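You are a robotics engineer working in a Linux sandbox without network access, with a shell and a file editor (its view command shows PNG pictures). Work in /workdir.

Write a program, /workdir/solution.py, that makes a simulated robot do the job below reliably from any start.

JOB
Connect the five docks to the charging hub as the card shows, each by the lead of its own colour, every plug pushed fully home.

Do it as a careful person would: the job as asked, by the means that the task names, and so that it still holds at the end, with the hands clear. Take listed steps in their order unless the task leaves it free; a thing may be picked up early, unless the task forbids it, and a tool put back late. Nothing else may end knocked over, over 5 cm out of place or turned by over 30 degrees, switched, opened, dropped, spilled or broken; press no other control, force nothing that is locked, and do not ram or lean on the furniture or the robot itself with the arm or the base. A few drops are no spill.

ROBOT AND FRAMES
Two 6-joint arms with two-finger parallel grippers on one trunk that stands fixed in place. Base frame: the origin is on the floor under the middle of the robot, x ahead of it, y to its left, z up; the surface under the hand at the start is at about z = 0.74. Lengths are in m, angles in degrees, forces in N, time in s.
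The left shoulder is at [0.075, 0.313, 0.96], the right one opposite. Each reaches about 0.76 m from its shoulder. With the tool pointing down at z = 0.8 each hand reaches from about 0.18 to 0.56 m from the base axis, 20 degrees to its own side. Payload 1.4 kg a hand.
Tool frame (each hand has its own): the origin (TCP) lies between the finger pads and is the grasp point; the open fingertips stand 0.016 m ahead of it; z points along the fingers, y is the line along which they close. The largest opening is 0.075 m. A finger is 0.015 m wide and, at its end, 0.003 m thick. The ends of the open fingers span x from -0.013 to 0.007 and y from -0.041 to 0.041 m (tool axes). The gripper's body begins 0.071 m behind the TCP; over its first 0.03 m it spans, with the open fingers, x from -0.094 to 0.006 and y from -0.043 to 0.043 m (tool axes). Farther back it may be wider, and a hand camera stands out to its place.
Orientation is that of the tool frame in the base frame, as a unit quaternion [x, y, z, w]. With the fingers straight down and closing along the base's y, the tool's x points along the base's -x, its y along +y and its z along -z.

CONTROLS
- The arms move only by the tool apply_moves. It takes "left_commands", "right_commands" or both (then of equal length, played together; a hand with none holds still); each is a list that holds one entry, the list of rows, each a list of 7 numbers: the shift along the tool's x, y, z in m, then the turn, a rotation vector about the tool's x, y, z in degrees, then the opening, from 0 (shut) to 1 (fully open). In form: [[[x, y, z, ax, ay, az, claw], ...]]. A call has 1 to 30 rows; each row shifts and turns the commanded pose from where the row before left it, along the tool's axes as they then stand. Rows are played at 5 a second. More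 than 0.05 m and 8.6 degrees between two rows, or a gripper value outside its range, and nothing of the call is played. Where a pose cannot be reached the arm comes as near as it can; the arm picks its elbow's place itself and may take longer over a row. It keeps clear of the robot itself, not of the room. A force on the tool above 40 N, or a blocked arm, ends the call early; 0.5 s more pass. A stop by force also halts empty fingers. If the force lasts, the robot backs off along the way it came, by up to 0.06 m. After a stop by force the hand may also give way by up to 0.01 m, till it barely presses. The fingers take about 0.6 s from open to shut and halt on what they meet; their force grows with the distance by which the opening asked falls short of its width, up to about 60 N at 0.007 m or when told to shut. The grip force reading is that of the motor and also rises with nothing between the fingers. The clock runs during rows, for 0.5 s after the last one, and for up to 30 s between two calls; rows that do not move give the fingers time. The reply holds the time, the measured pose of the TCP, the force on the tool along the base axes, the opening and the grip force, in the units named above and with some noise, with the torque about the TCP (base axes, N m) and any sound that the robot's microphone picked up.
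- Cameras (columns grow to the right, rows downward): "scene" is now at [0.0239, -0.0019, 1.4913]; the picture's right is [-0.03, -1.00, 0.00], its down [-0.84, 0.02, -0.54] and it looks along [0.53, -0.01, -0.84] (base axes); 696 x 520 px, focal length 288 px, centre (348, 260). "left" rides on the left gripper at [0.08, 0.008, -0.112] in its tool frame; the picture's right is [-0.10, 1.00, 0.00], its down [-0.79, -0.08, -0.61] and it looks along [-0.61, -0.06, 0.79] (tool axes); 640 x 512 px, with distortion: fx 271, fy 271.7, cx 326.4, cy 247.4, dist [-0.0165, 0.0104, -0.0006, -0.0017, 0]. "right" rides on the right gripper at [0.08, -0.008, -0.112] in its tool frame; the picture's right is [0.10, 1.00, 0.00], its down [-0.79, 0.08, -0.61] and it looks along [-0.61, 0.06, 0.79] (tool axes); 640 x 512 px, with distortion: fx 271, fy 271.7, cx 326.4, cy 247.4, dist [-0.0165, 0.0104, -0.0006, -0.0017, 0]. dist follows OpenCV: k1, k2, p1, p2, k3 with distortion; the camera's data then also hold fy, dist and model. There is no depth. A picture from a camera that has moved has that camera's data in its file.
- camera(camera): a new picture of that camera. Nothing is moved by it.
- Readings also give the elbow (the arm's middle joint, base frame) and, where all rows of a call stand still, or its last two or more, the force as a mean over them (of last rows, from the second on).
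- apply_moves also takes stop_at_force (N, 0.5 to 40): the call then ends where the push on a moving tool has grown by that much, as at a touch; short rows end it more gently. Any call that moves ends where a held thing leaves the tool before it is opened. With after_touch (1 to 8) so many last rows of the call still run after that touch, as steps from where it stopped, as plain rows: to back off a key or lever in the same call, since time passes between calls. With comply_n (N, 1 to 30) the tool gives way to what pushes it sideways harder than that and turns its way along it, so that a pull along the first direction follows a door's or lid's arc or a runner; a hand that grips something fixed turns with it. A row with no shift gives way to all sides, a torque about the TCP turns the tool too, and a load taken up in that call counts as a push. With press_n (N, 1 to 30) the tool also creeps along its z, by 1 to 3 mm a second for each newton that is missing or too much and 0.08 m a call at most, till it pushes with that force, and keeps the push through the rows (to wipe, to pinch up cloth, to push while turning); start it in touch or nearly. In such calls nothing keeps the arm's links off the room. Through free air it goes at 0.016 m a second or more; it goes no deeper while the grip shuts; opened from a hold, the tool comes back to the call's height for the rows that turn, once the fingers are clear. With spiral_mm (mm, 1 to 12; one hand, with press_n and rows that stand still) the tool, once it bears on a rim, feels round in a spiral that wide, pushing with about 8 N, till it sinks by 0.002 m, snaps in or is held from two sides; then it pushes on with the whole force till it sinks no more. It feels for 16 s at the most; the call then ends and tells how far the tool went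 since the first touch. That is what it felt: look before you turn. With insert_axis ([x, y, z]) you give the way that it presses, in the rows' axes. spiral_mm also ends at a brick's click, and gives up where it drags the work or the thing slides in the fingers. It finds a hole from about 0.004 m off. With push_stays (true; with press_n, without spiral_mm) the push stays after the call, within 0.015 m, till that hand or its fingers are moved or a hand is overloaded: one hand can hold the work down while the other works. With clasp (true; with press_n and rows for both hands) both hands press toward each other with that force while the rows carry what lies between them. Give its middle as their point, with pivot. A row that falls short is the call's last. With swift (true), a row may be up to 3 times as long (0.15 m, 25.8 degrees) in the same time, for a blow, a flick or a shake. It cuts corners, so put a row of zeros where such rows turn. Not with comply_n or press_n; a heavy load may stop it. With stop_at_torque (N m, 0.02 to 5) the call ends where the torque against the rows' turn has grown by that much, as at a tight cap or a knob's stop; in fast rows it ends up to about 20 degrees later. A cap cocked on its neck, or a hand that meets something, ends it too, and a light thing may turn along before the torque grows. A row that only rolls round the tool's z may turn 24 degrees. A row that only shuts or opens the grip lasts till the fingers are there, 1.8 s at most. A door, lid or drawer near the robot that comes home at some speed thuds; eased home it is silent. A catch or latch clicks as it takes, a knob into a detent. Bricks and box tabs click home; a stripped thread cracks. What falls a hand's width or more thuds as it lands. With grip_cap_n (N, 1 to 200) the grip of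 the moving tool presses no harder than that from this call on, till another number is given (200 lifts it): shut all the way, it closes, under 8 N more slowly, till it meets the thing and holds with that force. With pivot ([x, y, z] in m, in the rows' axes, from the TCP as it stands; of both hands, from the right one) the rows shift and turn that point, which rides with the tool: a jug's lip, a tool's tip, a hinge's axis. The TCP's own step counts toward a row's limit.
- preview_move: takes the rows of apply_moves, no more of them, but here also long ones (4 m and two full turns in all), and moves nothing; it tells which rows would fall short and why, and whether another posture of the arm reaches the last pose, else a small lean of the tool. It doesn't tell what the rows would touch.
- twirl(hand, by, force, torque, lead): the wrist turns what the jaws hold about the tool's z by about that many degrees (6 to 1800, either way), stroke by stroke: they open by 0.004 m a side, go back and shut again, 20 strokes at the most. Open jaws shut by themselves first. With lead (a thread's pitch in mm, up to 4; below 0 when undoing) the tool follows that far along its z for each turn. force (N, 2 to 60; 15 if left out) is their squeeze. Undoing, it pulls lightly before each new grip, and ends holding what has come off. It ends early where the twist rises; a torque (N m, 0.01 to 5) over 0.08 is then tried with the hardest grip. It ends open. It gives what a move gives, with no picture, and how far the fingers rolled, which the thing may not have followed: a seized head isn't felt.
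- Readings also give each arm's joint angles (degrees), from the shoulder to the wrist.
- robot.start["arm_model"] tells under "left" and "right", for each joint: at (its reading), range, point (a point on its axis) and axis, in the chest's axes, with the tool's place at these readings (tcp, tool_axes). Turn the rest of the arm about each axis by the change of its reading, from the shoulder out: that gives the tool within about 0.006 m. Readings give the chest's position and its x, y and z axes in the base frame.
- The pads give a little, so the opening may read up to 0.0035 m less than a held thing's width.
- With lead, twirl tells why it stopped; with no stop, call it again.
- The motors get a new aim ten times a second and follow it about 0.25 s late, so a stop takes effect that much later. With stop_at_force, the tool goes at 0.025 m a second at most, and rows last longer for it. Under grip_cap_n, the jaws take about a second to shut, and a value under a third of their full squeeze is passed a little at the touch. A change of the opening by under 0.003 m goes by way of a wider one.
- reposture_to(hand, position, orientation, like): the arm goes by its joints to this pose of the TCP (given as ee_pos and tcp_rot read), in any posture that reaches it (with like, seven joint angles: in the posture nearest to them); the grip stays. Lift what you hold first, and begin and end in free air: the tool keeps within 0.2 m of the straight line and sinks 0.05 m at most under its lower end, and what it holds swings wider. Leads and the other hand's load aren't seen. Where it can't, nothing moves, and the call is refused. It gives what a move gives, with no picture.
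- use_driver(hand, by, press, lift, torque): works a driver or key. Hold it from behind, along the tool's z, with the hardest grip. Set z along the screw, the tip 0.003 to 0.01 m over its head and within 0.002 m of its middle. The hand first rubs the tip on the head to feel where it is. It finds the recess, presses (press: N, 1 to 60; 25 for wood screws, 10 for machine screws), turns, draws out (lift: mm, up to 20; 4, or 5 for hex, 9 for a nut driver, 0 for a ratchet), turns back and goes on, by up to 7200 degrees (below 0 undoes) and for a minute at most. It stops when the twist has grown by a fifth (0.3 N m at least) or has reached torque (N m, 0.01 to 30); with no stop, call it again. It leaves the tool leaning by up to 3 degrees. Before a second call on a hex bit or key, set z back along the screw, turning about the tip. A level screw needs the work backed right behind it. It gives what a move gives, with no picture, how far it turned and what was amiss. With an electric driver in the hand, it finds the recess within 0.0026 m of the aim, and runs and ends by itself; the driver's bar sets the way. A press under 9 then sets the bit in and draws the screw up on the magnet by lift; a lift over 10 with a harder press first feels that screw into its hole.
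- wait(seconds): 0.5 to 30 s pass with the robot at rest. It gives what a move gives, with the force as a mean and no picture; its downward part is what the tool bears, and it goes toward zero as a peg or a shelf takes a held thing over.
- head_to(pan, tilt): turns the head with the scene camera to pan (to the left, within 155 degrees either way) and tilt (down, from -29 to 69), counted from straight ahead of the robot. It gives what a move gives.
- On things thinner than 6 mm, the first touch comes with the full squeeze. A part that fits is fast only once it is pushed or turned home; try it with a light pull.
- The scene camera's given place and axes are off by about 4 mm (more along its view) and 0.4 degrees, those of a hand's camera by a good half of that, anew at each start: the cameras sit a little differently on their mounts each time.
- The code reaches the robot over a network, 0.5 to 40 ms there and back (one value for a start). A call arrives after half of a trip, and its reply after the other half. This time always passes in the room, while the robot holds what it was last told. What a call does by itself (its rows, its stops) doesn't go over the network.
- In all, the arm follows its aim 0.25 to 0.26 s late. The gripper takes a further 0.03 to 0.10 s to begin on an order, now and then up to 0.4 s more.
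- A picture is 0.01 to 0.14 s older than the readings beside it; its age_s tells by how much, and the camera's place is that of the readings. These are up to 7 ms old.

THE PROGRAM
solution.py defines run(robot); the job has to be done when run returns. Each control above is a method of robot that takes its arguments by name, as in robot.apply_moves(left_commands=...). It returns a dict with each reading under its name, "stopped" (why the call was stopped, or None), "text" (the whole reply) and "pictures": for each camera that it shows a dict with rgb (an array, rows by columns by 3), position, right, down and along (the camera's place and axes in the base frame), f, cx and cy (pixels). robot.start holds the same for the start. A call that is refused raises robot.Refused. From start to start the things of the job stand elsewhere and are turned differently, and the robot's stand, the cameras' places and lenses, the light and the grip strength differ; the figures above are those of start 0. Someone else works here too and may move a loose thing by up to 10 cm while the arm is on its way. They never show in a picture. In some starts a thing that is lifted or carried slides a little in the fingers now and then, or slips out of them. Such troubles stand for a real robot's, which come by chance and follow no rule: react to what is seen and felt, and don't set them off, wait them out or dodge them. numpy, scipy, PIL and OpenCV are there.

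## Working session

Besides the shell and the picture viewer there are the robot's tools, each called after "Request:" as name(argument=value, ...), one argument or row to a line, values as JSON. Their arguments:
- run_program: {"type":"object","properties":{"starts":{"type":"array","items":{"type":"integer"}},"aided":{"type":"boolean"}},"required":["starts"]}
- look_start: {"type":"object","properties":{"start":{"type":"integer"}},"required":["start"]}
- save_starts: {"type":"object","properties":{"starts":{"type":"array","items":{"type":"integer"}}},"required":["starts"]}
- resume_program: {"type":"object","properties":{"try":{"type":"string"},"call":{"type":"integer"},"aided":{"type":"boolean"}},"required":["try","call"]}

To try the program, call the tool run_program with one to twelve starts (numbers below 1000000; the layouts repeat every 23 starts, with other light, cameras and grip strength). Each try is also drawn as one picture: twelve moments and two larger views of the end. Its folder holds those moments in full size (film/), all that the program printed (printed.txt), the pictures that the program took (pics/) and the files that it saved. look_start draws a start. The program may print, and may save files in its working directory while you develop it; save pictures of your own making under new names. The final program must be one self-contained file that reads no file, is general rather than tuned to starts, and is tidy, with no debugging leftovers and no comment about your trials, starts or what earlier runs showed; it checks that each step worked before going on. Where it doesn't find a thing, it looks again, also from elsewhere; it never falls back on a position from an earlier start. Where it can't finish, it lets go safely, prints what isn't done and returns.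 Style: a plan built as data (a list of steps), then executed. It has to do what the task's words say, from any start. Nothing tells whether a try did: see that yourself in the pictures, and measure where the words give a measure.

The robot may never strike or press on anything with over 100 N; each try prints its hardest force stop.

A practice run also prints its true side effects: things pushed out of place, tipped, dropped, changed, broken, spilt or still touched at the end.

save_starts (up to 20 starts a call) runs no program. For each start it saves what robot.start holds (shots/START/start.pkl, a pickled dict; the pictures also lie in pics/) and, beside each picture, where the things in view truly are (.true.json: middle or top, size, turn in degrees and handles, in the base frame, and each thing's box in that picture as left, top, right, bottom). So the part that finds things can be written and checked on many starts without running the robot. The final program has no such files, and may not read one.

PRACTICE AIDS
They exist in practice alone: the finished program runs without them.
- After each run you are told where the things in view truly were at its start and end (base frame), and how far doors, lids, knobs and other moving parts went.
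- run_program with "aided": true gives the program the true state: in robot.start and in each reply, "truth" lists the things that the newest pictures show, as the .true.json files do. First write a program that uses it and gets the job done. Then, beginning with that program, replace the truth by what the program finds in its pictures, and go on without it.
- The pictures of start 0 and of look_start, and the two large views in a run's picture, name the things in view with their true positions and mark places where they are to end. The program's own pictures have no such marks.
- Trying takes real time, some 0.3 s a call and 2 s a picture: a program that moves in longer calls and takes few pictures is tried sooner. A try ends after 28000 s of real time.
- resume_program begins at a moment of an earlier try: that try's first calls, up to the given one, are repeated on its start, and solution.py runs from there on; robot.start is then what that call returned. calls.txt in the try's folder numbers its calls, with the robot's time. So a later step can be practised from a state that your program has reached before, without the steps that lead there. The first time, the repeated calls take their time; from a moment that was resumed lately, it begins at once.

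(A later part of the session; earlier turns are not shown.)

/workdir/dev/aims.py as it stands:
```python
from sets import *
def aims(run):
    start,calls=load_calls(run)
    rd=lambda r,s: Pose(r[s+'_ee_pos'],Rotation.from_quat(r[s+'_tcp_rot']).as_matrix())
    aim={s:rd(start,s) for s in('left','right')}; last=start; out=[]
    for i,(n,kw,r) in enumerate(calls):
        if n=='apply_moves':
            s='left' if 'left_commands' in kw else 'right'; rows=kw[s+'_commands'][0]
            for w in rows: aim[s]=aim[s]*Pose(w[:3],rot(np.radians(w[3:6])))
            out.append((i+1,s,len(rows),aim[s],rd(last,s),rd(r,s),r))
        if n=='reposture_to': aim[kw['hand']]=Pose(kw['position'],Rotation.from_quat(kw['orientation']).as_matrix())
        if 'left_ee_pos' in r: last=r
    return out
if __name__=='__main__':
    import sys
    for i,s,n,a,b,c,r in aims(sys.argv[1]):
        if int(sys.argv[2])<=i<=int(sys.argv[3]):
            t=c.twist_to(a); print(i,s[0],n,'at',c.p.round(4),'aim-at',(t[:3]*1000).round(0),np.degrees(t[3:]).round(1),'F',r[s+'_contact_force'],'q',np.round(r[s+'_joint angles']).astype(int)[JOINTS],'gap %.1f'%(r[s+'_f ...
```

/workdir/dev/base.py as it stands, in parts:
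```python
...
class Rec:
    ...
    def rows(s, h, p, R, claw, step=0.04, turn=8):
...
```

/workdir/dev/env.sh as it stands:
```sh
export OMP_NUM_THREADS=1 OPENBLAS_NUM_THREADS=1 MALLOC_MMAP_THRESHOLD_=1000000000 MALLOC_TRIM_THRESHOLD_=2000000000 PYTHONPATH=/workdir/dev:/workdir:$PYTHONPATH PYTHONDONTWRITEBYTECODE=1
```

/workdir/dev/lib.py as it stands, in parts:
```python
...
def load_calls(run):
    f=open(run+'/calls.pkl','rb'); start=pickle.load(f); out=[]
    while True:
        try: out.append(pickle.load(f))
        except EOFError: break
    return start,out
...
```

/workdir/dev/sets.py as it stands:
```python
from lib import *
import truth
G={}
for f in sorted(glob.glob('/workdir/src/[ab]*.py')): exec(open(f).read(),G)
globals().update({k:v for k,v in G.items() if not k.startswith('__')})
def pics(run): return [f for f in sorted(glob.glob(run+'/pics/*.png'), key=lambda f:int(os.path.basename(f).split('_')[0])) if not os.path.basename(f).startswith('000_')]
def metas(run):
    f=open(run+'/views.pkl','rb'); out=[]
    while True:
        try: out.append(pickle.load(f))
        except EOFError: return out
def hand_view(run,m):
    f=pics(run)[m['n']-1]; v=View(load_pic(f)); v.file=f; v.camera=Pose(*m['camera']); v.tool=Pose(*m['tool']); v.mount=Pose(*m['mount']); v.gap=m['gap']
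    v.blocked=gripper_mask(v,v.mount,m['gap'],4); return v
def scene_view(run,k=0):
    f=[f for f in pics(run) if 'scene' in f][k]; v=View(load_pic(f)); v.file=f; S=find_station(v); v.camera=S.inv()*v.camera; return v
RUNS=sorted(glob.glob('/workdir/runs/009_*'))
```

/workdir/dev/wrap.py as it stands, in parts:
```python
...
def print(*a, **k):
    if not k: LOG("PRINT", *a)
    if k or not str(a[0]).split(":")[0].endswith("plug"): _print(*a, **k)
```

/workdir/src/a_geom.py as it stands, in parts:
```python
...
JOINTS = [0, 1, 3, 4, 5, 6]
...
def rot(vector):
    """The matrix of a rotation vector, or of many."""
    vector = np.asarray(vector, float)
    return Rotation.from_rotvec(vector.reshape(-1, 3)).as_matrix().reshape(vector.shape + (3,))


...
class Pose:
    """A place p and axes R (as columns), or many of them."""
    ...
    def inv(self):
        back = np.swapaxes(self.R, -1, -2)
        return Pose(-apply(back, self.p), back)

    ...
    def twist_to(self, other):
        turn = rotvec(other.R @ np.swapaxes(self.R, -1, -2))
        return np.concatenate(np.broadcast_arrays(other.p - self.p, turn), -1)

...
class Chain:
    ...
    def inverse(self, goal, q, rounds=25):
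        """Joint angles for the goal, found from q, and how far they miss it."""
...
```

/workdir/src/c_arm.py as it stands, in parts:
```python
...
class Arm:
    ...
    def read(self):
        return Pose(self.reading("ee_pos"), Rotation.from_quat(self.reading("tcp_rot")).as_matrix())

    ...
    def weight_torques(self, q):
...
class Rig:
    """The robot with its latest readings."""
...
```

View /workdir/dev/v.png

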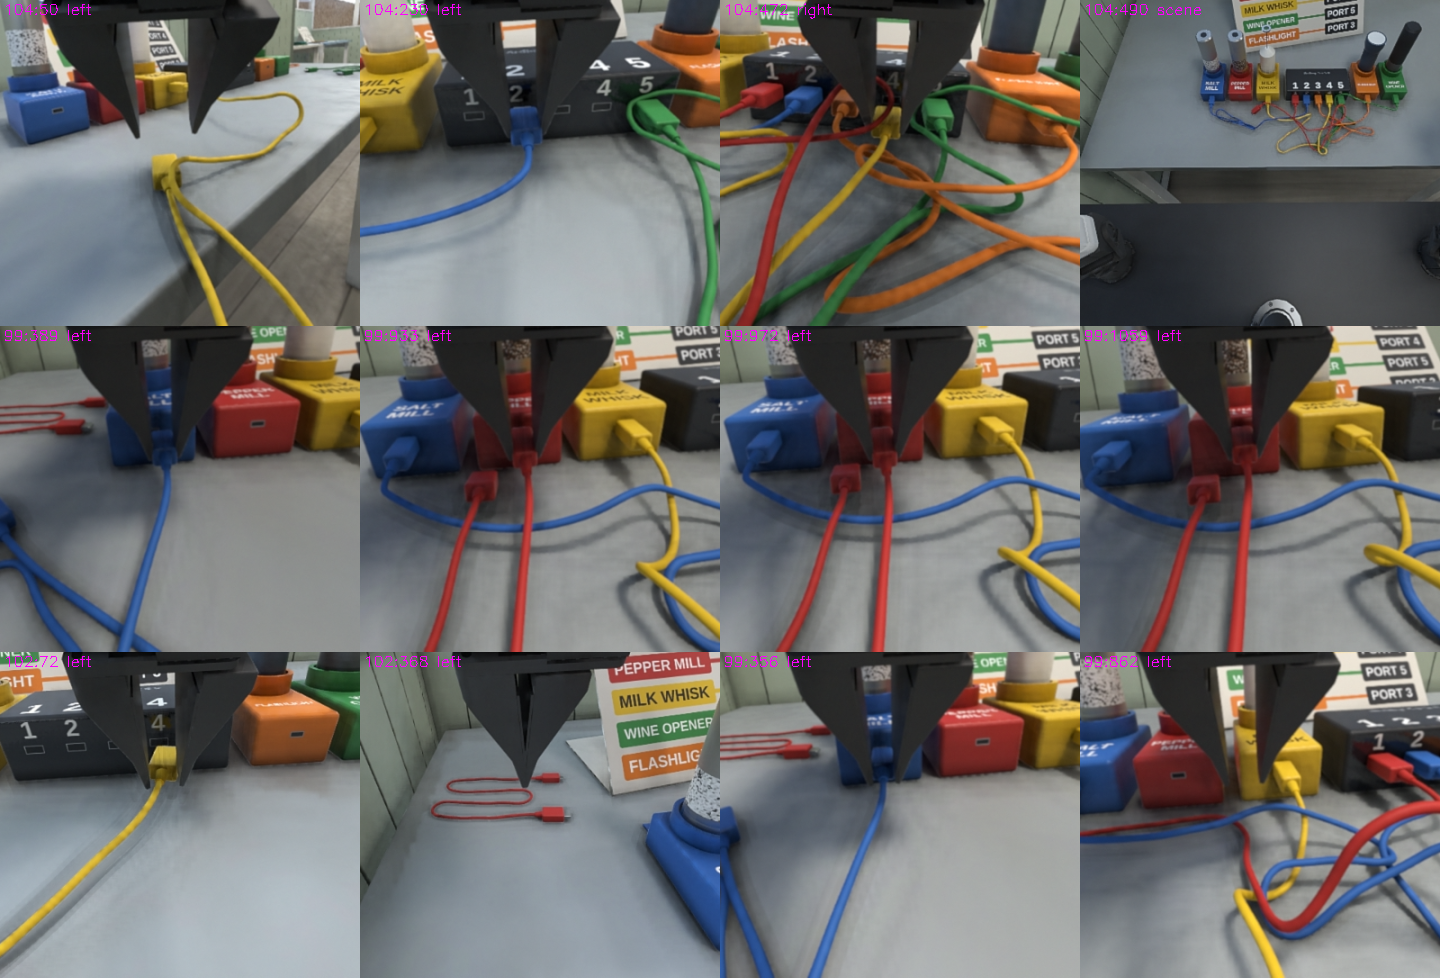

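```bash
cd /workdir; . dev/env.sh; python -c "import mujoco" 2>&1 | tail -1; for s in 92 102; do grep -A4 "hold .* drag" runs/010_start$s/log.txt | grep "hold\|took\|dragged\|landed" | sed 's/array//g; s/  */ /g' | cut -c1-120 | head -16; done; grep -h "thud\|room\|heard" runs/010_start92/log.txt | grep -v snap | head -12 | cut -c1-150; grep -h "force" runs/010_start102/log.txt | cut -c1-200 | head -3;  python dev/show.py 0.6 4 100,60,600,380 92:f0 f2 f4 f5 f6 f7 f8 f11
```

```text
[153] hold orange dock drag right cost 4.3 [ 0.1108 -0.3394 0.0163] tilt 15 heading -27 [([ 0.0503, -0.3976, 0.0363]), (
[155] took gap 0.0 [ 1.9353 -2.643 2.5108]
[161] hold orange dock drag right cost 4.2 [ 0.093 -0.3471 0.0164] tilt 30 heading 60 [([ 0.0348, -0.4018, 0.0364]), ([-
[163] took gap 0.0 [-0.6279 -1.3435 2.2903]
[172] hold orange dock drag right cost 4.3 [ 0.1046 -0.3424 0.0164] tilt 30 heading 24 [([ 0.0475, -0.3967, 0.0364]), ([
[174] took gap 0.0 [ 0.4571 -2.7205 3.6786]
[196] hold orange dock drag right cost 4.2 [ 0.1061 -0.3334 0.0164] tilt 30 heading -5 [([ 0.05 , -0.3873, 0.0364]), ([-
[198] took gap 0.4 [ 2.1533 -2.6588 3.3873]
[240] hold red dock drag left cost 5.2 [0.1725 0.4959 0.0164] tilt 30 heading 21 [([0.0905, 0.5535, 0.0364]), ([-0.1555,
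[242] took gap 0.2 [4.7839 0.0245 6.3222]
[264] hold red dock drag left cost 4.9 [0.2236 0.3724 0.0156] tilt 42 heading -27 [([0.1281, 0.4474, 0.0356]), ([-0.1584
[298] hold red dock drag left cost 4.9 [0.1828 0.3929 0.0164] tilt 30 heading -29 [([0.0983, 0.4664, 0.0364]), ([-0.1552
[315] hold red dock drag left cost 5.0 [0.1641 0.4962 0.0164] tilt 30 heading -2 [([0.0841, 0.5554, 0.0364]), ([-0.1559,
[326] hold red hub drag left cost 4.5 [0.1661 0.4916 0.0164] tilt 30 heading 4 [([0.0856, 0.554 , 0.0364]), ([-0.1559, 0
[341] hold red hub drag left cost 4.4 [0.1788 0.3969 0.0164] tilt 30 heading -30 [([0.1035, 0.4777, 0.0364]), ([-0.1224,
[354] hold red hub drag left cost 4.5 [0.1598 0.4838 0.0164] tilt 30 heading 45 [([0.0813, 0.5494, 0.0364]), ([-0.1542, 
[295] hold orange dock drag right cost 4.3 [ 0.107 -0.3571 0.0163] tilt 15 heading -41 [([ 0.0514, -0.4044, 0.0363]), ([
[297] took gap 1.4 [-2.48 1.8824 -0.9685]
[361] hold red dock drag left cost 4.9 [0.1867 0.46 0.0156] tilt 42 heading -12 [([0.1263, 0.4533, 0.0356]), ([-0.0548, 
[374] hold red dock drag left cost 4.9 [0.193 0.4451 0.0156] tilt 42 heading 18 [([0.1089, 0.4567, 0.0356]), ([-0.1432, 
[385] hold red dock drag left cost 5.0 [0.1746 0.5821 0.0156] tilt 42 heading 38 [([0.1095, 0.5677, 0.0356]), ([-0.0858,
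[387] PRINT red dock plug: the fingers landed on something
[395] hold red dock drag left cost 5.0 [0.1627 0.5061 0.0156] tilt 42 heading 56 [([0.102 , 0.5092, 0.0356]), ([-0.0803,
[397] PRINT red dock plug: the fingers landed on something
[425] hold red dock drag left cost 5.0 [0.1805 0.6005 0.0156] tilt 42 heading -3 [([0.1151, 0.5765, 0.0356]), ([-0.0811,
[427] PRINT red dock plug: the fingers landed on something
[437] hold red hub drag left cost 5.0 [0.1855 0.4703 0.0156] tilt 42 heading -27 [([0.1022, 0.4681, 0.0356]), ([-0.1477,
[439] took gap 0.0 [ 0.8325 -0.6061 2.7692]
[462] hold red hub drag left cost 4.9 [0.1758 0.5748 0.0156] tilt 42 heading 49 [([0.1096, 0.5652, 0.0356]), ([-0.0889, 
[471] hold red hub drag left cost 4.7 [0.1885 0.4547 0.0156] tilt 42 heading -4 [([0.1275, 0.4506, 0.0356]), ([-0.0557, 
[482] hold red hub drag left cost 4.9 [0.1934 0.4481 0.0156] tilt 42 heading 25 [([0.1099, 0.4572, 0.0356]), ([-0.1403, 
[484] took gap 0.3 [-0.2114 3.6549 0.05 ]
[230] travel left [0.22  0.371 0.051] 25 room -28
[262] travel left [0.218 0.371 0.051] 25 room -28
[333] travel left [0.183 0.395 0.051] 25 room -16
[407] travel left [0.129 0.403 0.053] 29 room -8
[492] travel left [0.215 0.374 0.051] 27 room -23
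[546] travel left [0.173 0.349 0.053] 27 room -46
[587] travel left [0.183 0.395 0.051] 25 room -16
[621] travel left [0.171 0.399 0.051] 24 room -13
[187]    !! apply_moves stopped in row 2 (left hand): the force on the tool passed its limit at 40 N (the readings are from after the stop); the commanded pose is now the measured one ['stops so far: 
```

View /workdir/dev/v.png

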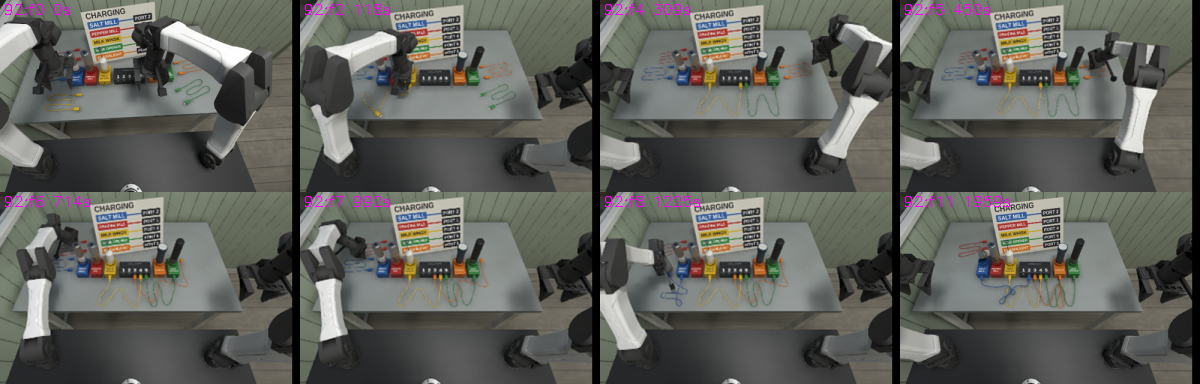

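```bash
cd /workdir; . dev/env.sh; python - <<'E'
from aims import *
for run in sorted(glob.glob('runs/010_*')):
    st,calls=load_calls(run); g=[]
    for i,(n,kw,r) in enumerate(calls):
        if n=='apply_moves':
            s='left' if 'left_commands' in kw else 'right'; rows=kw[s+'_commands'][0]
            if rows[-1][6]==0 and r[s+'_finger_gap']<0.006: g.append((r[s+'_ee_pos'][2]>0.85,r[s+'_finger_gap']*1000,r[s+'_grasp_force']))
    g=np.array(g); print(run,'air',np.percentile(g[g[:,0]==1,1],[0,50,100]),np.median(g[g[:,0]==1,2]),'low',g[g[:,0]==0,1].round(1)[:24],g[g[:,0]==0,2].round(0)[:8])
E
python dev/aims.py runs/010_start92 152 158; python dev/aims.py runs/010_start102 385 388; python dev/aims.py runs/010_start102 183 190;  python dev/show.py 1.2 4 200,230,460,430 92:153 161 172 196 240 264 102:361 385
```

```text
runs/010_start102 air [0.  0.  0.3] 45.25 low [0.  1.4 1.4 0.  0.  0.  0.  0.  0.3 0.2 0.  0.  0.  0.1 0.2 0.  0.  0.1 0.  0.  0. ] [51. 59. 59. 45. 46. 45. 45. 44.]
runs/010_start104 air [0.  0.  0.3] 46.0 low [0. 0.] [47. 48.]
runs/010_start92 air [0.  0.  0.3] 46.1 low [0.  0.  0.  0.4 0.2 0.  0.  0.  0.  0.  0.  0.  0.  0.  0.  0.  0.  0.2 0. ] [46. 46. 46. 45. 46. 46. 46. 46.]
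runs/010_start99 air [0.  0.  0.3] 40.6 low [1.3 1.2 0.  0.  0.  0.4 2.  2.  0.8 1.6 1.6 0. ] [52. 53. 41. 41. 41. 41. 53. 53.]
152 r 25 at [ 0.5882 -0.3607  0.7934] aim-at [-2.  2. -8.] [-0.1  1.1 -0.2] F [-3.9, -0.1, -0.5] q [-6 68 41 58 98 18] gap 17.8 
154 r 7 at [ 0.5909 -0.3583  0.7573] aim-at [ -5.   2. -16.] [-0.2  1.5 -0.3] F [0.9, -1.3, 1.7] q [-5 71 43 52 98 21] gap 17.8 
155 r 4 at [ 0.5916 -0.3599  0.7577] aim-at [ 0.  1. -0.] [ 0.3 -0.2  0. ] F [-2.6, -0.2, 0.4] q [-6 71 43 53 98 21] gap 0.0 
156 r 3 at [ 0.5918 -0.3605  0.7579] aim-at [ 1. -0.  0.] [ 0.2 -0.3 -0.1] F [-2.2, 0.7, -0.4] q [-6 71 43 53 98 21] gap 10.1 
157 r 5 at [ 0.5891 -0.3609  0.7871] aim-at [ 7. -1. 20.] [-0. -2.  0.] F [-0.9, 0.1, -1.0] q [-6 69 40 58 98 21] gap 10.1 
158 r 7 at [ 0.5216 -0.4198  0.8973] aim-at [-3. -2.  7.] [ 0.1 -1.   0.6] F [3.2, 0.2, 0.6] q [-14  38  72  50  87 -13] gap 0.3 
386 l 8 at [0.6604 0.5153 0.7717] aim-at [ -9.  -8. -24.] [-1.1  1.7 -0.8] F [0.5, 0.6, 1.1] q [-17  71  48  20 104  15] gap 17.9 
387 l 6 at [0.662  0.5127 0.7713] aim-at [ -9. -10. -24.] [-1.1  2.  -0.2] F [0.4, 1.1, 0.9] q [-17  71  48  20 104  15] gap 17.9 
388 l 3 at [0.6615 0.5144 0.7711] aim-at [ 3. -6.  3.] [-0.3 -0.5 -0.4] F [-2.6, 0.1, -0.2] q [-17  71  48  20 104  15] gap 17.9 
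184 l 22 at [0.3714 0.1774 0.7917] aim-at [-4. -2. -8.] [-0.4  0.7 -1.1] F [0.7, -0.2, 1.6] q [ 18  21 126  17  72 -48] gap 31.0 
186 l 7 at [0.3714 0.1799 0.756 ] aim-at [-4.  1. -7.] [-0.3  0.4 -0.1] F [0.2, -0.5, 1.4] q [ 17  27 128  10  71 -49] gap 31.0 
187 l 4 at [0.3719 0.1781 0.7574] aim-at [ 2.  1. -0.] [ 0.4 -0.2  0.3] F [0.1, 0.3, -0.7] q [ 17  27 128  10  71 -49] gap 18.5 stopped in row 2 (left hand): the force on the too
189 l 3 at [0.3719 0.1784 0.7683] aim-at [ 9. -1. 19.] [-0.5 -1.6 -0.2] F [0.1, 0.3, 0.0] q [ 17  25 128  12  71 -49] gap 0.0 stopped in row 3 (left hand): the held thing left 
```

View /workdir/dev/v.png

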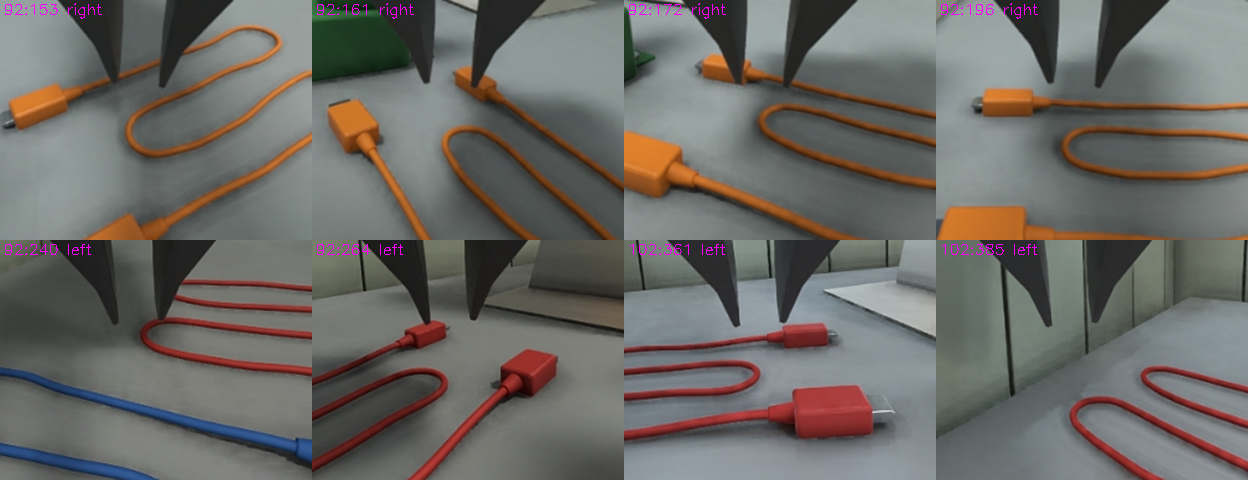

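```bash
cd /workdir; . dev/env.sh; cat > dev/fric.py <<'E'
from aims import *
import sys
exec(open('src/c_arm.py').read())
D=[]
for run in sys.argv[1:]:
    st=load_calls(run)[0]
    class F: start=st
    rig=Rig(F); lq={}
    for i,s,n,a,b,c,r in aims(run):
        arm=rig.arms[s]; ch=arm.chain
        q=ch.inverse(c,np.radians(r[s+'_joint angles'])[JOINTS],4)[0]; qa=ch.inverse(a,q,6)[0]
        kw=load=None
        if not r['stopped'] and n>=4 and np.linalg.norm(c.twist_to(a)[:3])<0.035 and c.p[2]>0.775 and r[s+'_finger_gap']>-1:
            D.append((run,i,s,q,qa,arm.weight_torques(q),arm,a))
    calls=load_calls(run)[1]
    for k,d in enumerate(D):
        if d[0]==run and len(d)==8:
            rows=calls[d[1]-1][1][d[2]+'_commands'][0]; P=d[7]
            for w in rows[:-4:-1][:3]: P=P*Pose(w[:3],rot(np.radians(w[3:6]))).inv()
            P2=P*Pose(rows[-4][:3],rot(np.radians(rows[-4][3:6]))).inv()
            D[k]=d[:6]+(d[4]-d[6].chain.inverse(P2,d[4],8)[0],)
E_=np.array([d[4]-d[3] for d in D]); T=np.array([d[5] for d in D]); W=np.array([d[6] for d in D]); runs=np.array([d[0]+d[2] for d in D])
print(len(D))
for j in range(6):
    k=np.abs(W[:,j])>0.04; w=np.sign(W[k,j]); t=T[k,j]; e=np.degrees(E_[k,j])
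    A=np.c_[np.ones(k.sum()),t,w,w*np.abs(t)]; 
    wt=np.ones(k.sum())
    for _ in range(5): x=np.linalg.lstsq(A*wt[:,None],e*wt,rcond=None)[0]; r=e-A@x; wt=1/np.sqrt(1+(r/0.3)**2)
    x0=np.linalg.lstsq(A[:,[0,2]],e,rcond=None)[0]
    print(j,k.sum(),'c,t,w,w|t|',x,'torque',np.percentile(t,[5,95]).round(1),'res %.2f vs %.2f'%(1.48*np.median(np.abs(r)),1.48*np.median(np.abs(e-A[:,[0,2]]@x0))),'per arm play',[round(float(np.median((r*w)[runs[k]==u])),2) for u in np.unique(runs[k])])
E
python dev/fric.py runs/010_*; grep "hover\|hold\|PRINT\|SEATED" runs/010_start99/log.txt | sed 's/array//g; s/  */ /g' | cut -c1-130 | sed -n 3,16p; python dev/show.py 0.56 4 - 99:19 26 44 47 53 60 67 80
```

```text
1127
0 256 c,t,w,w|t| [0.0202 0.     0.3921 0.    ] torque [0. 0.] res 0.20 vs 0.20 per arm play [0.0, -0.01, -0.07, 0.17, -0.11, 0.05, 0.04, 0.04]
1 812 c,t,w,w|t| [ 0.1234 -0.0383  0.513   0.0887] torque [ 4.5 12.8] res 0.30 vs 0.36 per arm play [0.01, -0.01, -0.01, -0.01, -0.07, 0.02, 0.04, 0.04]
2 823 c,t,w,w|t| [-1.1991  0.236   1.3147 -0.0912] torque [4.  5.8] res 0.56 vs 0.68 per arm play [0.04, -0.04, 0.05, 0.08, -0.02, -0.03, 0.02, -0.04]
3 951 c,t,w,w|t| [ 0.019  -0.2182  0.6314  0.2598] torque [0.  1.2] res 0.42 vs 0.47 per arm play [0.03, -0.12, -0.1, -0.0, -0.0, -0.03, 0.03, -0.02]
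4 244 c,t,w,w|t| [-0.0798 -1.5989  0.6504 -0.2055] torque [-0.2  0.2] res 0.36 vs 0.41 per arm play [0.23, -0.1, -0.05, -0.0, 0.04, -0.1, 0.02, -0.02]
5 364 c,t,w,w|t| [-0.0739 54.3163  0.7566 29.4498] torque [-0.  0.] res 0.28 vs 0.30 per arm play [0.03, 0.04, -0.01, -0.16, -0.02, 0.0, 0.04, 0.02]
[44] SEATED yellow dock bh84(-36,421,z6,a-59) bd83(35,463,z6,a-58) rh75(80,387,z6,a-98) rd87(161,376,z5,a-97) oh91(-19,-328,z6,a95
[60] hover drag 
[60] hold yellow hub drag right cost 3.8 [-0.1997 0.1504 0.0164] tilt 30 heading 16 [([-0.1768, 0.1504, 0.0364]), ([-0.1082, 0.150
[64] PRINT yellow hub plug: the fingers landed on something
[80] hover drag 
[80] hold yellow hub drag right cost 3.8 [-0.1634 0.1502 0.0163] tilt 15 heading -8 [([-0.1396, 0.1502, 0.0363]), ([-0.0681, 0.150
[106] hover drag 
[108] hover drag 
[110] hover drag 
[110] hold yellow hub drag right cost 4.0 [-0.1974 0.152 0.0163] tilt 15 heading 1 [([-0.1759, 0.152 , 0.0363]), ([-0.1114, 0.152 
[114] PRINT yellow hub plug: the fingers landed on something
[137] hover drag 
[139] hover drag 
[141] hover drag 
```

View /workdir/dev/v.png

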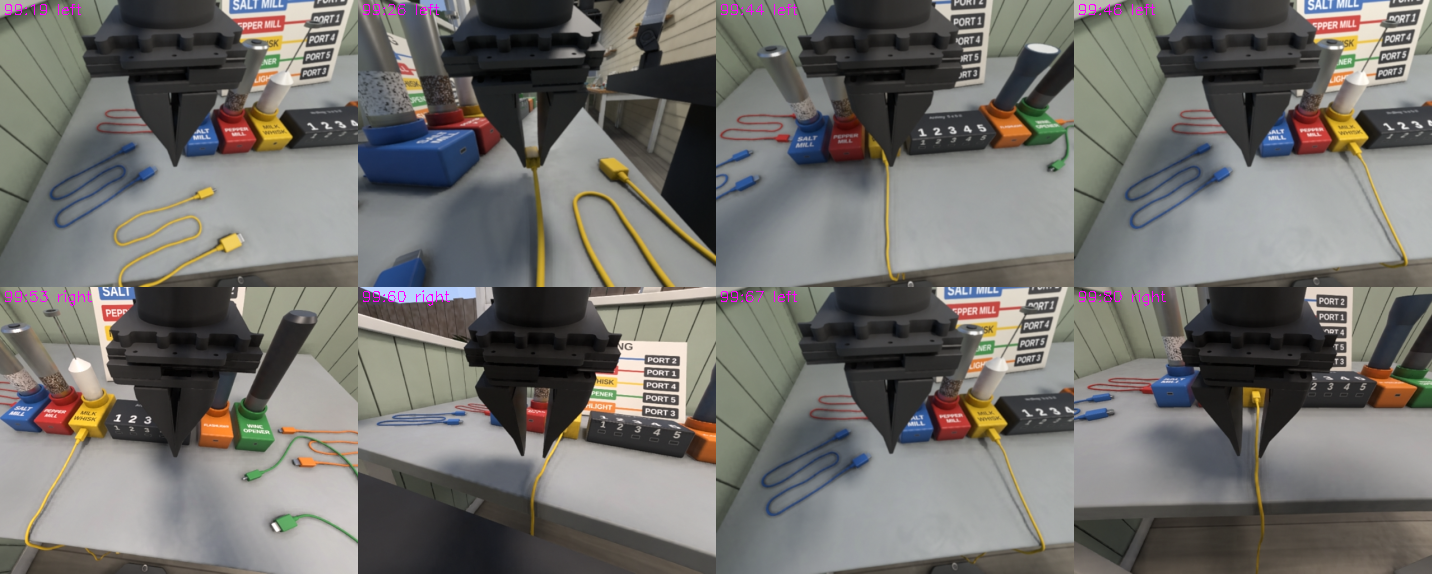

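```bash
cd /workdir; ls; ls dev src; wc -l src/*.py; cat dev/build.sh dev/env.sh; cat src/a_geom.py
```

```text
__pycache__
dev
old
pics
runs
shots
solution.py
src
start0
dev:
aims.py
base.py
build.sh
env.sh
exp1.py
exp2.py
exp3.py
exp4.py
fake.py
fit1.py
fit2.py
fit3.py
fit4.py
fric.py
front.npy
kin.py
lib.py
m0.png
m1.png
m2.png
m3.png
mont.py
poses.pkl
pushes.py
sets.py
sheet.py
show.py
t1.py
t2.py
t3.py
t4.py
t5.py
t6.py
t7.py
t8.py
truth.py
u1.py
u2.py
u3.py
u4.py
u5.py
u6.py
u7.py
v.png
v006.pkl
vis.py
w1.py
w2.py
w3.py
wrap.py

src:
a_geom.py
b_view.py
b_wcard.py
b_xleads.py
c_arm.py
d_plan.py
e_job.py
  223 src/a_geom.py
  285 src/b_view.py
   64 src/b_wcard.py
  253 src/b_xleads.py
  324 src/c_arm.py
  177 src/d_plan.py
  303 src/e_job.py
 1629 total
cd /workdir; cat src/*.py dev/wrap.py > solution.py; python -m pyflakes solution.py 2>/dev/null; python -c "import ast;ast.parse(open('solution.py').read())"
export OMP_NUM_THREADS=1 OPENBLAS_NUM_THREADS=1 MALLOC_MMAP_THRESHOLD_=1000000000 MALLOC_TRIM_THRESHOLD_=2000000000 PYTHONPATH=/workdir/dev:/workdir:$PYTHONPATH PYTHONDONTWRITEBYTECODE=1
from collections import namedtuple
from itertools import permutations

import numpy as np
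import cv2
from scipy.sparse.csgraph import dijkstra
from scipy.spatial.transform import Rotation

TABLE_Z = 0.74
UP = np.array([0.0, 0.0, 1.0])

# Hue, its half-width and the saturation of each colour.
COLOURS = {"blue": (216, 18, 0.66), "red": (0, 12, 0.68), "yellow": (45, 11, 0.74),
           "orange": (23, 9, 0.76), "green": (125, 28, 0.47)}

# The charging station in its own frame: the origin is at the foot of the hub's front face,
# x leads into the sockets, y to the left.
DOCK_Y = {"blue": 0.302, "red": 0.222, "yellow": 0.142, "orange": -0.142, "green": -0.222}
PORT_Y = {1: 0.064, 2: 0.032, 3: 0.0, 4: -0.032, 5: -0.064}
DOCK_SIZE = np.array([0.109, 0.0653, 0.0454])
HUB_SIZE = np.array([0.08, 0.18, 0.056])
DOCK_ROUNDING = 0.0032
SOCKET_Z = 0.0293
DIGIT_Z = 0.0453
DOCK_SOCKET = {"blue": "flat", "red": "flat", "yellow": "round", "orange": "flat", "green": "round"}
TABLE = (np.array([-0.2, -0.55]), np.array([0.5, 0.635]))
WALL_Y = 0.69

# Length, width and height of the plugs' bodies, and how far their metal tongues stand out.
PLUG_SIZE = {"hub": np.array([0.0274, 0.0176, 0.0116]), "dock": np.array([0.0274, 0.0136, 0.0116])}
PLUG_ROUNDING = 0.0015
TONGUE = {"wide": 0.0095, "flat": 0.0065, "round": 0.0105}

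# Strokes (mm) of the printed digits and of the sockets' rims.
DIGITS = {
    1: [[(-4.3, 3.4), (-0.3, 5.8), (0, 5.8), (0, -5.2)], [(-4.3, -5.4), (3.5, -5.4)]],
    2: [[(-4.1, 3), (-3.1, 5), (-0.4, 5.8), (2.2, 5), (3.1, 2.8), (1.9, 0.7), (-3.1, -3), (-4.3, -5.5), (3.6, -5.5)]],
    3: [[(-4.3, 3.5), (-3, 5.3), (-0.5, 5.8), (2, 5.2), (3, 3.2), (1.7, 1), (-1.1, 0.3), (2, -0.3), (3.4, -2.7),
         (2.2, -5), (-0.5, -5.7), (-3.1, -5), (-4.5, -3.2)]],
    4: [[(2.1, -5.5), (2.1, 5.7), (1.2, 5.7), (-4.4, -3), (4.6, -3)]],
    5: [[(3.1, 5.7), (-3.4, 5.7), (-3.9, 0.2), (-2.2, 1.2), (0.1, 1.5), (2.5, 0.5), (3.5, -2), (2.5, -4.7),
         (-0.2, -5.7), (-2.9, -5), (-4.2, -3.3)]],
}
RIMS = {
    "wide": [[(-7, -3.2), (7, -3.2), (7, 3.2), (-7, 3.2), (-7, -3.2)]],
    "flat": [[(-5.2, -2.3), (5.2, -2.3), (5.2, 2.3), (-5.2, 2.3), (-5.2, -2.3)]],
    "round": [[(3.8 * np.cos(a), 3.8 * np.sin(a)) for a in np.linspace(0, 2 * np.pi, 33)]],
}

JOINTS = [0, 1, 3, 4, 5, 6]


# ---------------------------------------------------------------- geometry

def unit(v):
    return v / (np.linalg.norm(v, axis=-1, keepdims=True) + 1e-12)


def apply(matrix, vectors):
    vectors = np.asarray(vectors, float)
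    return vectors @ matrix.T if matrix.ndim == 2 else (matrix @ vectors[..., None])[..., 0]


def rot(vector):
    """The matrix of a rotation vector, or of many."""
    vector = np.asarray(vector, float)
    return Rotation.from_rotvec(vector.reshape(-1, 3)).as_matrix().reshape(vector.shape + (3,))


def about(axis, angle):
    return rot(np.multiply.outer(angle, np.eye(3)[axis]))


def rotvec(matrix):
    return Rotation.from_matrix(matrix.reshape(-1, 3, 3)).as_rotvec().reshape(matrix.shape[:-1])


def wrap(angle):
    return (angle + np.pi) % (2 * np.pi) - np.pi


def combinations(*choices):
    """One flat array for each argument, together running through all combinations."""
    return [grid.ravel() for grid in np.meshgrid(*choices, indexing="ij")]


def vectors(x, y, z):
    return np.stack(np.broadcast_arrays(x, y, z), -1).astype(float)


class Pose:
    """A place p and axes R (as columns), or many of them."""

    def __init__(self, p=(0, 0, 0), R=None):
        self.p = np.array(p, float)
        self.R = np.eye(3) if R is None else R

    def __mul__(self, other):
        return Pose(self(other.p), self.R @ other.R)

    def __call__(self, points):
        return apply(self.R, points) + self.p

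    def __getitem__(self, index):
        return Pose(self.p[index], self.R[index])

    def inv(self):
        back = np.swapaxes(self.R, -1, -2)
        return Pose(-apply(back, self.p), back)

    def local(self, points):
        return apply(np.swapaxes(self.R, -1, -2), np.asarray(points) - self.p)

    def shifted(self, step):
        return Pose(self.p + step, self.R)

    def moved(self, twist):
        """Shifted by twist[:3] and turned about its own origin by twist[3:], along the outer axes."""
        return Pose(self.p + twist[..., :3], rot(twist[..., 3:]) @ self.R)

    def twist_to(self, other):
        turn = rotvec(other.R @ np.swapaxes(self.R, -1, -2))
        return np.concatenate(np.broadcast_arrays(other.p - self.p, turn), -1)

    @property
    def yaw(self):
        return np.arctan2(self.R[..., 1, 0], self.R[..., 0, 0])


def hand_axes(heading, tilt):
    """Tool axes with the fingers down, leaning by tilt so that they point toward the heading."""
    return about(2, heading) @ about(1, -tilt) @ np.diag([-1.0, 1.0, -1.0])


def behind_box(eye, points, low, high):
    """Which points does the axis-parallel box hide from the eye?"""
    d = points - eye
    d = np.where(np.abs(d) < 1e-9, 1e-9, d)
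    t1, t2 = (low - eye) / d, (high - eye) / d
    enter, leave = np.minimum(t1, t2).max(-1), np.maximum(t1, t2).min(-1)
    return (enter < leave) & (enter < 1) & (leave > 0)


def box_outline(size, rounding, eye, spacing):
    """Points, outward normals and tangents along the outline of a rounded box, in its own frame."""
    half = np.asarray(size) / 2 - rounding
    points, normals, tangents = [], [], []
    for a in range(3):
        b, c = (a + 1) % 3, (a + 2) % 3
        for sb, sc in ((-1, -1), (-1, 1), (1, -1), (1, 1)):
            mid, normal = np.zeros(3), np.zeros(3)
            mid[b], mid[c] = sb * half[b], sc * half[c]
            normal[b], normal[c] = mid[c] - eye[c], eye[b] - mid[b]
            normal = unit(normal) * np.sign(normal[b] * sb + normal[c] * sc)
            if normal[b] * sb < 0 or normal[c] * sc < 0:
                continue
            n = max(2, int(2 * half[a] / spacing))
            along = ((np.arange(n) + 0.5) / n * 2 - 1) * half[a]
            points.append(mid + rounding * normal + along[:, None] * np.eye(3)[a])
            normals.append(np.tile(normal, (n, 1)))
            tangents.append(np.tile(np.eye(3)[a], (n, 1)))
    if not points:
        return np.zeros((3, 0, 3))
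    return np.vstack(points), np.vstack(normals), np.vstack(tangents)


def robust_fit(residuals, x, prior, noise, rounds=4):
    """Minimise outlier-proof pixel residuals plus x' prior x. Returns x and what the data tell of it."""
    info = np.zeros((len(x), len(x)))
    for _ in range(rounds):
        r = residuals(x)
        jac = np.array([(residuals(x + 1e-6 * e) - r) / 1e-6 for e in np.eye(len(x))]).T
        weight = 1 / (1 + (r / noise) ** 2) / (2 * noise) ** 2
        info = jac.T @ (jac * weight[:, None])
        x = x - np.linalg.solve(info + prior, jac.T @ (weight * r) + prior @ x)
    return x, info


class Chain:
    """Kinematics of one arm in the robot's base frame, for one set of joint angles or many."""

    SCALE = np.array([1, 1, 1, 0.2, 0.2, 0.2])

    def __init__(self, model, chest):
        self.at = np.radians(model["at"])[JOINTS]
        self.limits = np.radians(model["range"])[JOINTS]
        self.limits[2, 0] = np.radians(20)
        self.points = chest(np.array(model["point"])[JOINTS])
        self.axes = unit(np.array(model["axis"])[JOINTS] @ chest.R.T)
        self.tool = chest * Pose(model["tcp"], Rotation.from_matrix(np.array(model["tool_axes"]).T).as_matrix())

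    def forward(self, q):
        """The tool's pose, its Jacobian and the places of the joints."""
        turns = rot((q - self.at)[..., None] * self.axes)
        link, points, axes = Pose(), [], []
        for i, (point, axis) in enumerate(zip(self.points, self.axes)):
            turn = turns[..., i, :, :]
            link = link * Pose(point - apply(turn, point), turn)
            points.append(link(point))
            axes.append(apply(link.R, axis))
        tool, points, axes = link * self.tool, np.stack(points, -2), np.stack(axes, -2)
        jac = np.concatenate([np.cross(axes, tool.p[..., None, :] - points), axes], -1)
        return tool, np.swapaxes(jac, -1, -2), points

    def inverse(self, goal, q, rounds=25):
        """Joint angles for the goal, found from q, and how far they miss it."""
        for _ in range(rounds):
            tool, jac, _ = self.forward(q)
            miss, jac = tool.twist_to(goal) * self.SCALE, jac * self.SCALE[:, None]
            free = np.ones(jac.shape[:-2] + (6,))
            for _ in range(2):
                back = np.swapaxes(jac, -1, -2) * free[..., None]
                step = np.linalg.solve(back @ np.swapaxes(back, -1, -2) + 1e-4 * np.eye(6), back @ miss[..., None])[..., 0]
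                free = ~((q <= self.limits[:, 0]) & (step < 0) | (q >= self.limits[:, 1]) & (step > 0))
            step *= np.minimum(1, 0.4 / (np.abs(step).max(-1, keepdims=True) + 1e-12))
            q, before = np.clip(q + step, *self.limits.T), q
            if np.abs(q - before).max() < 2e-5:
                break
        return q, np.linalg.norm(miss, axis=-1)

    def margin(self, q):
        """How far the joints are from their limits."""
        return np.minimum(q - self.limits[:, 0], self.limits[:, 1] - q).min(-1)
```

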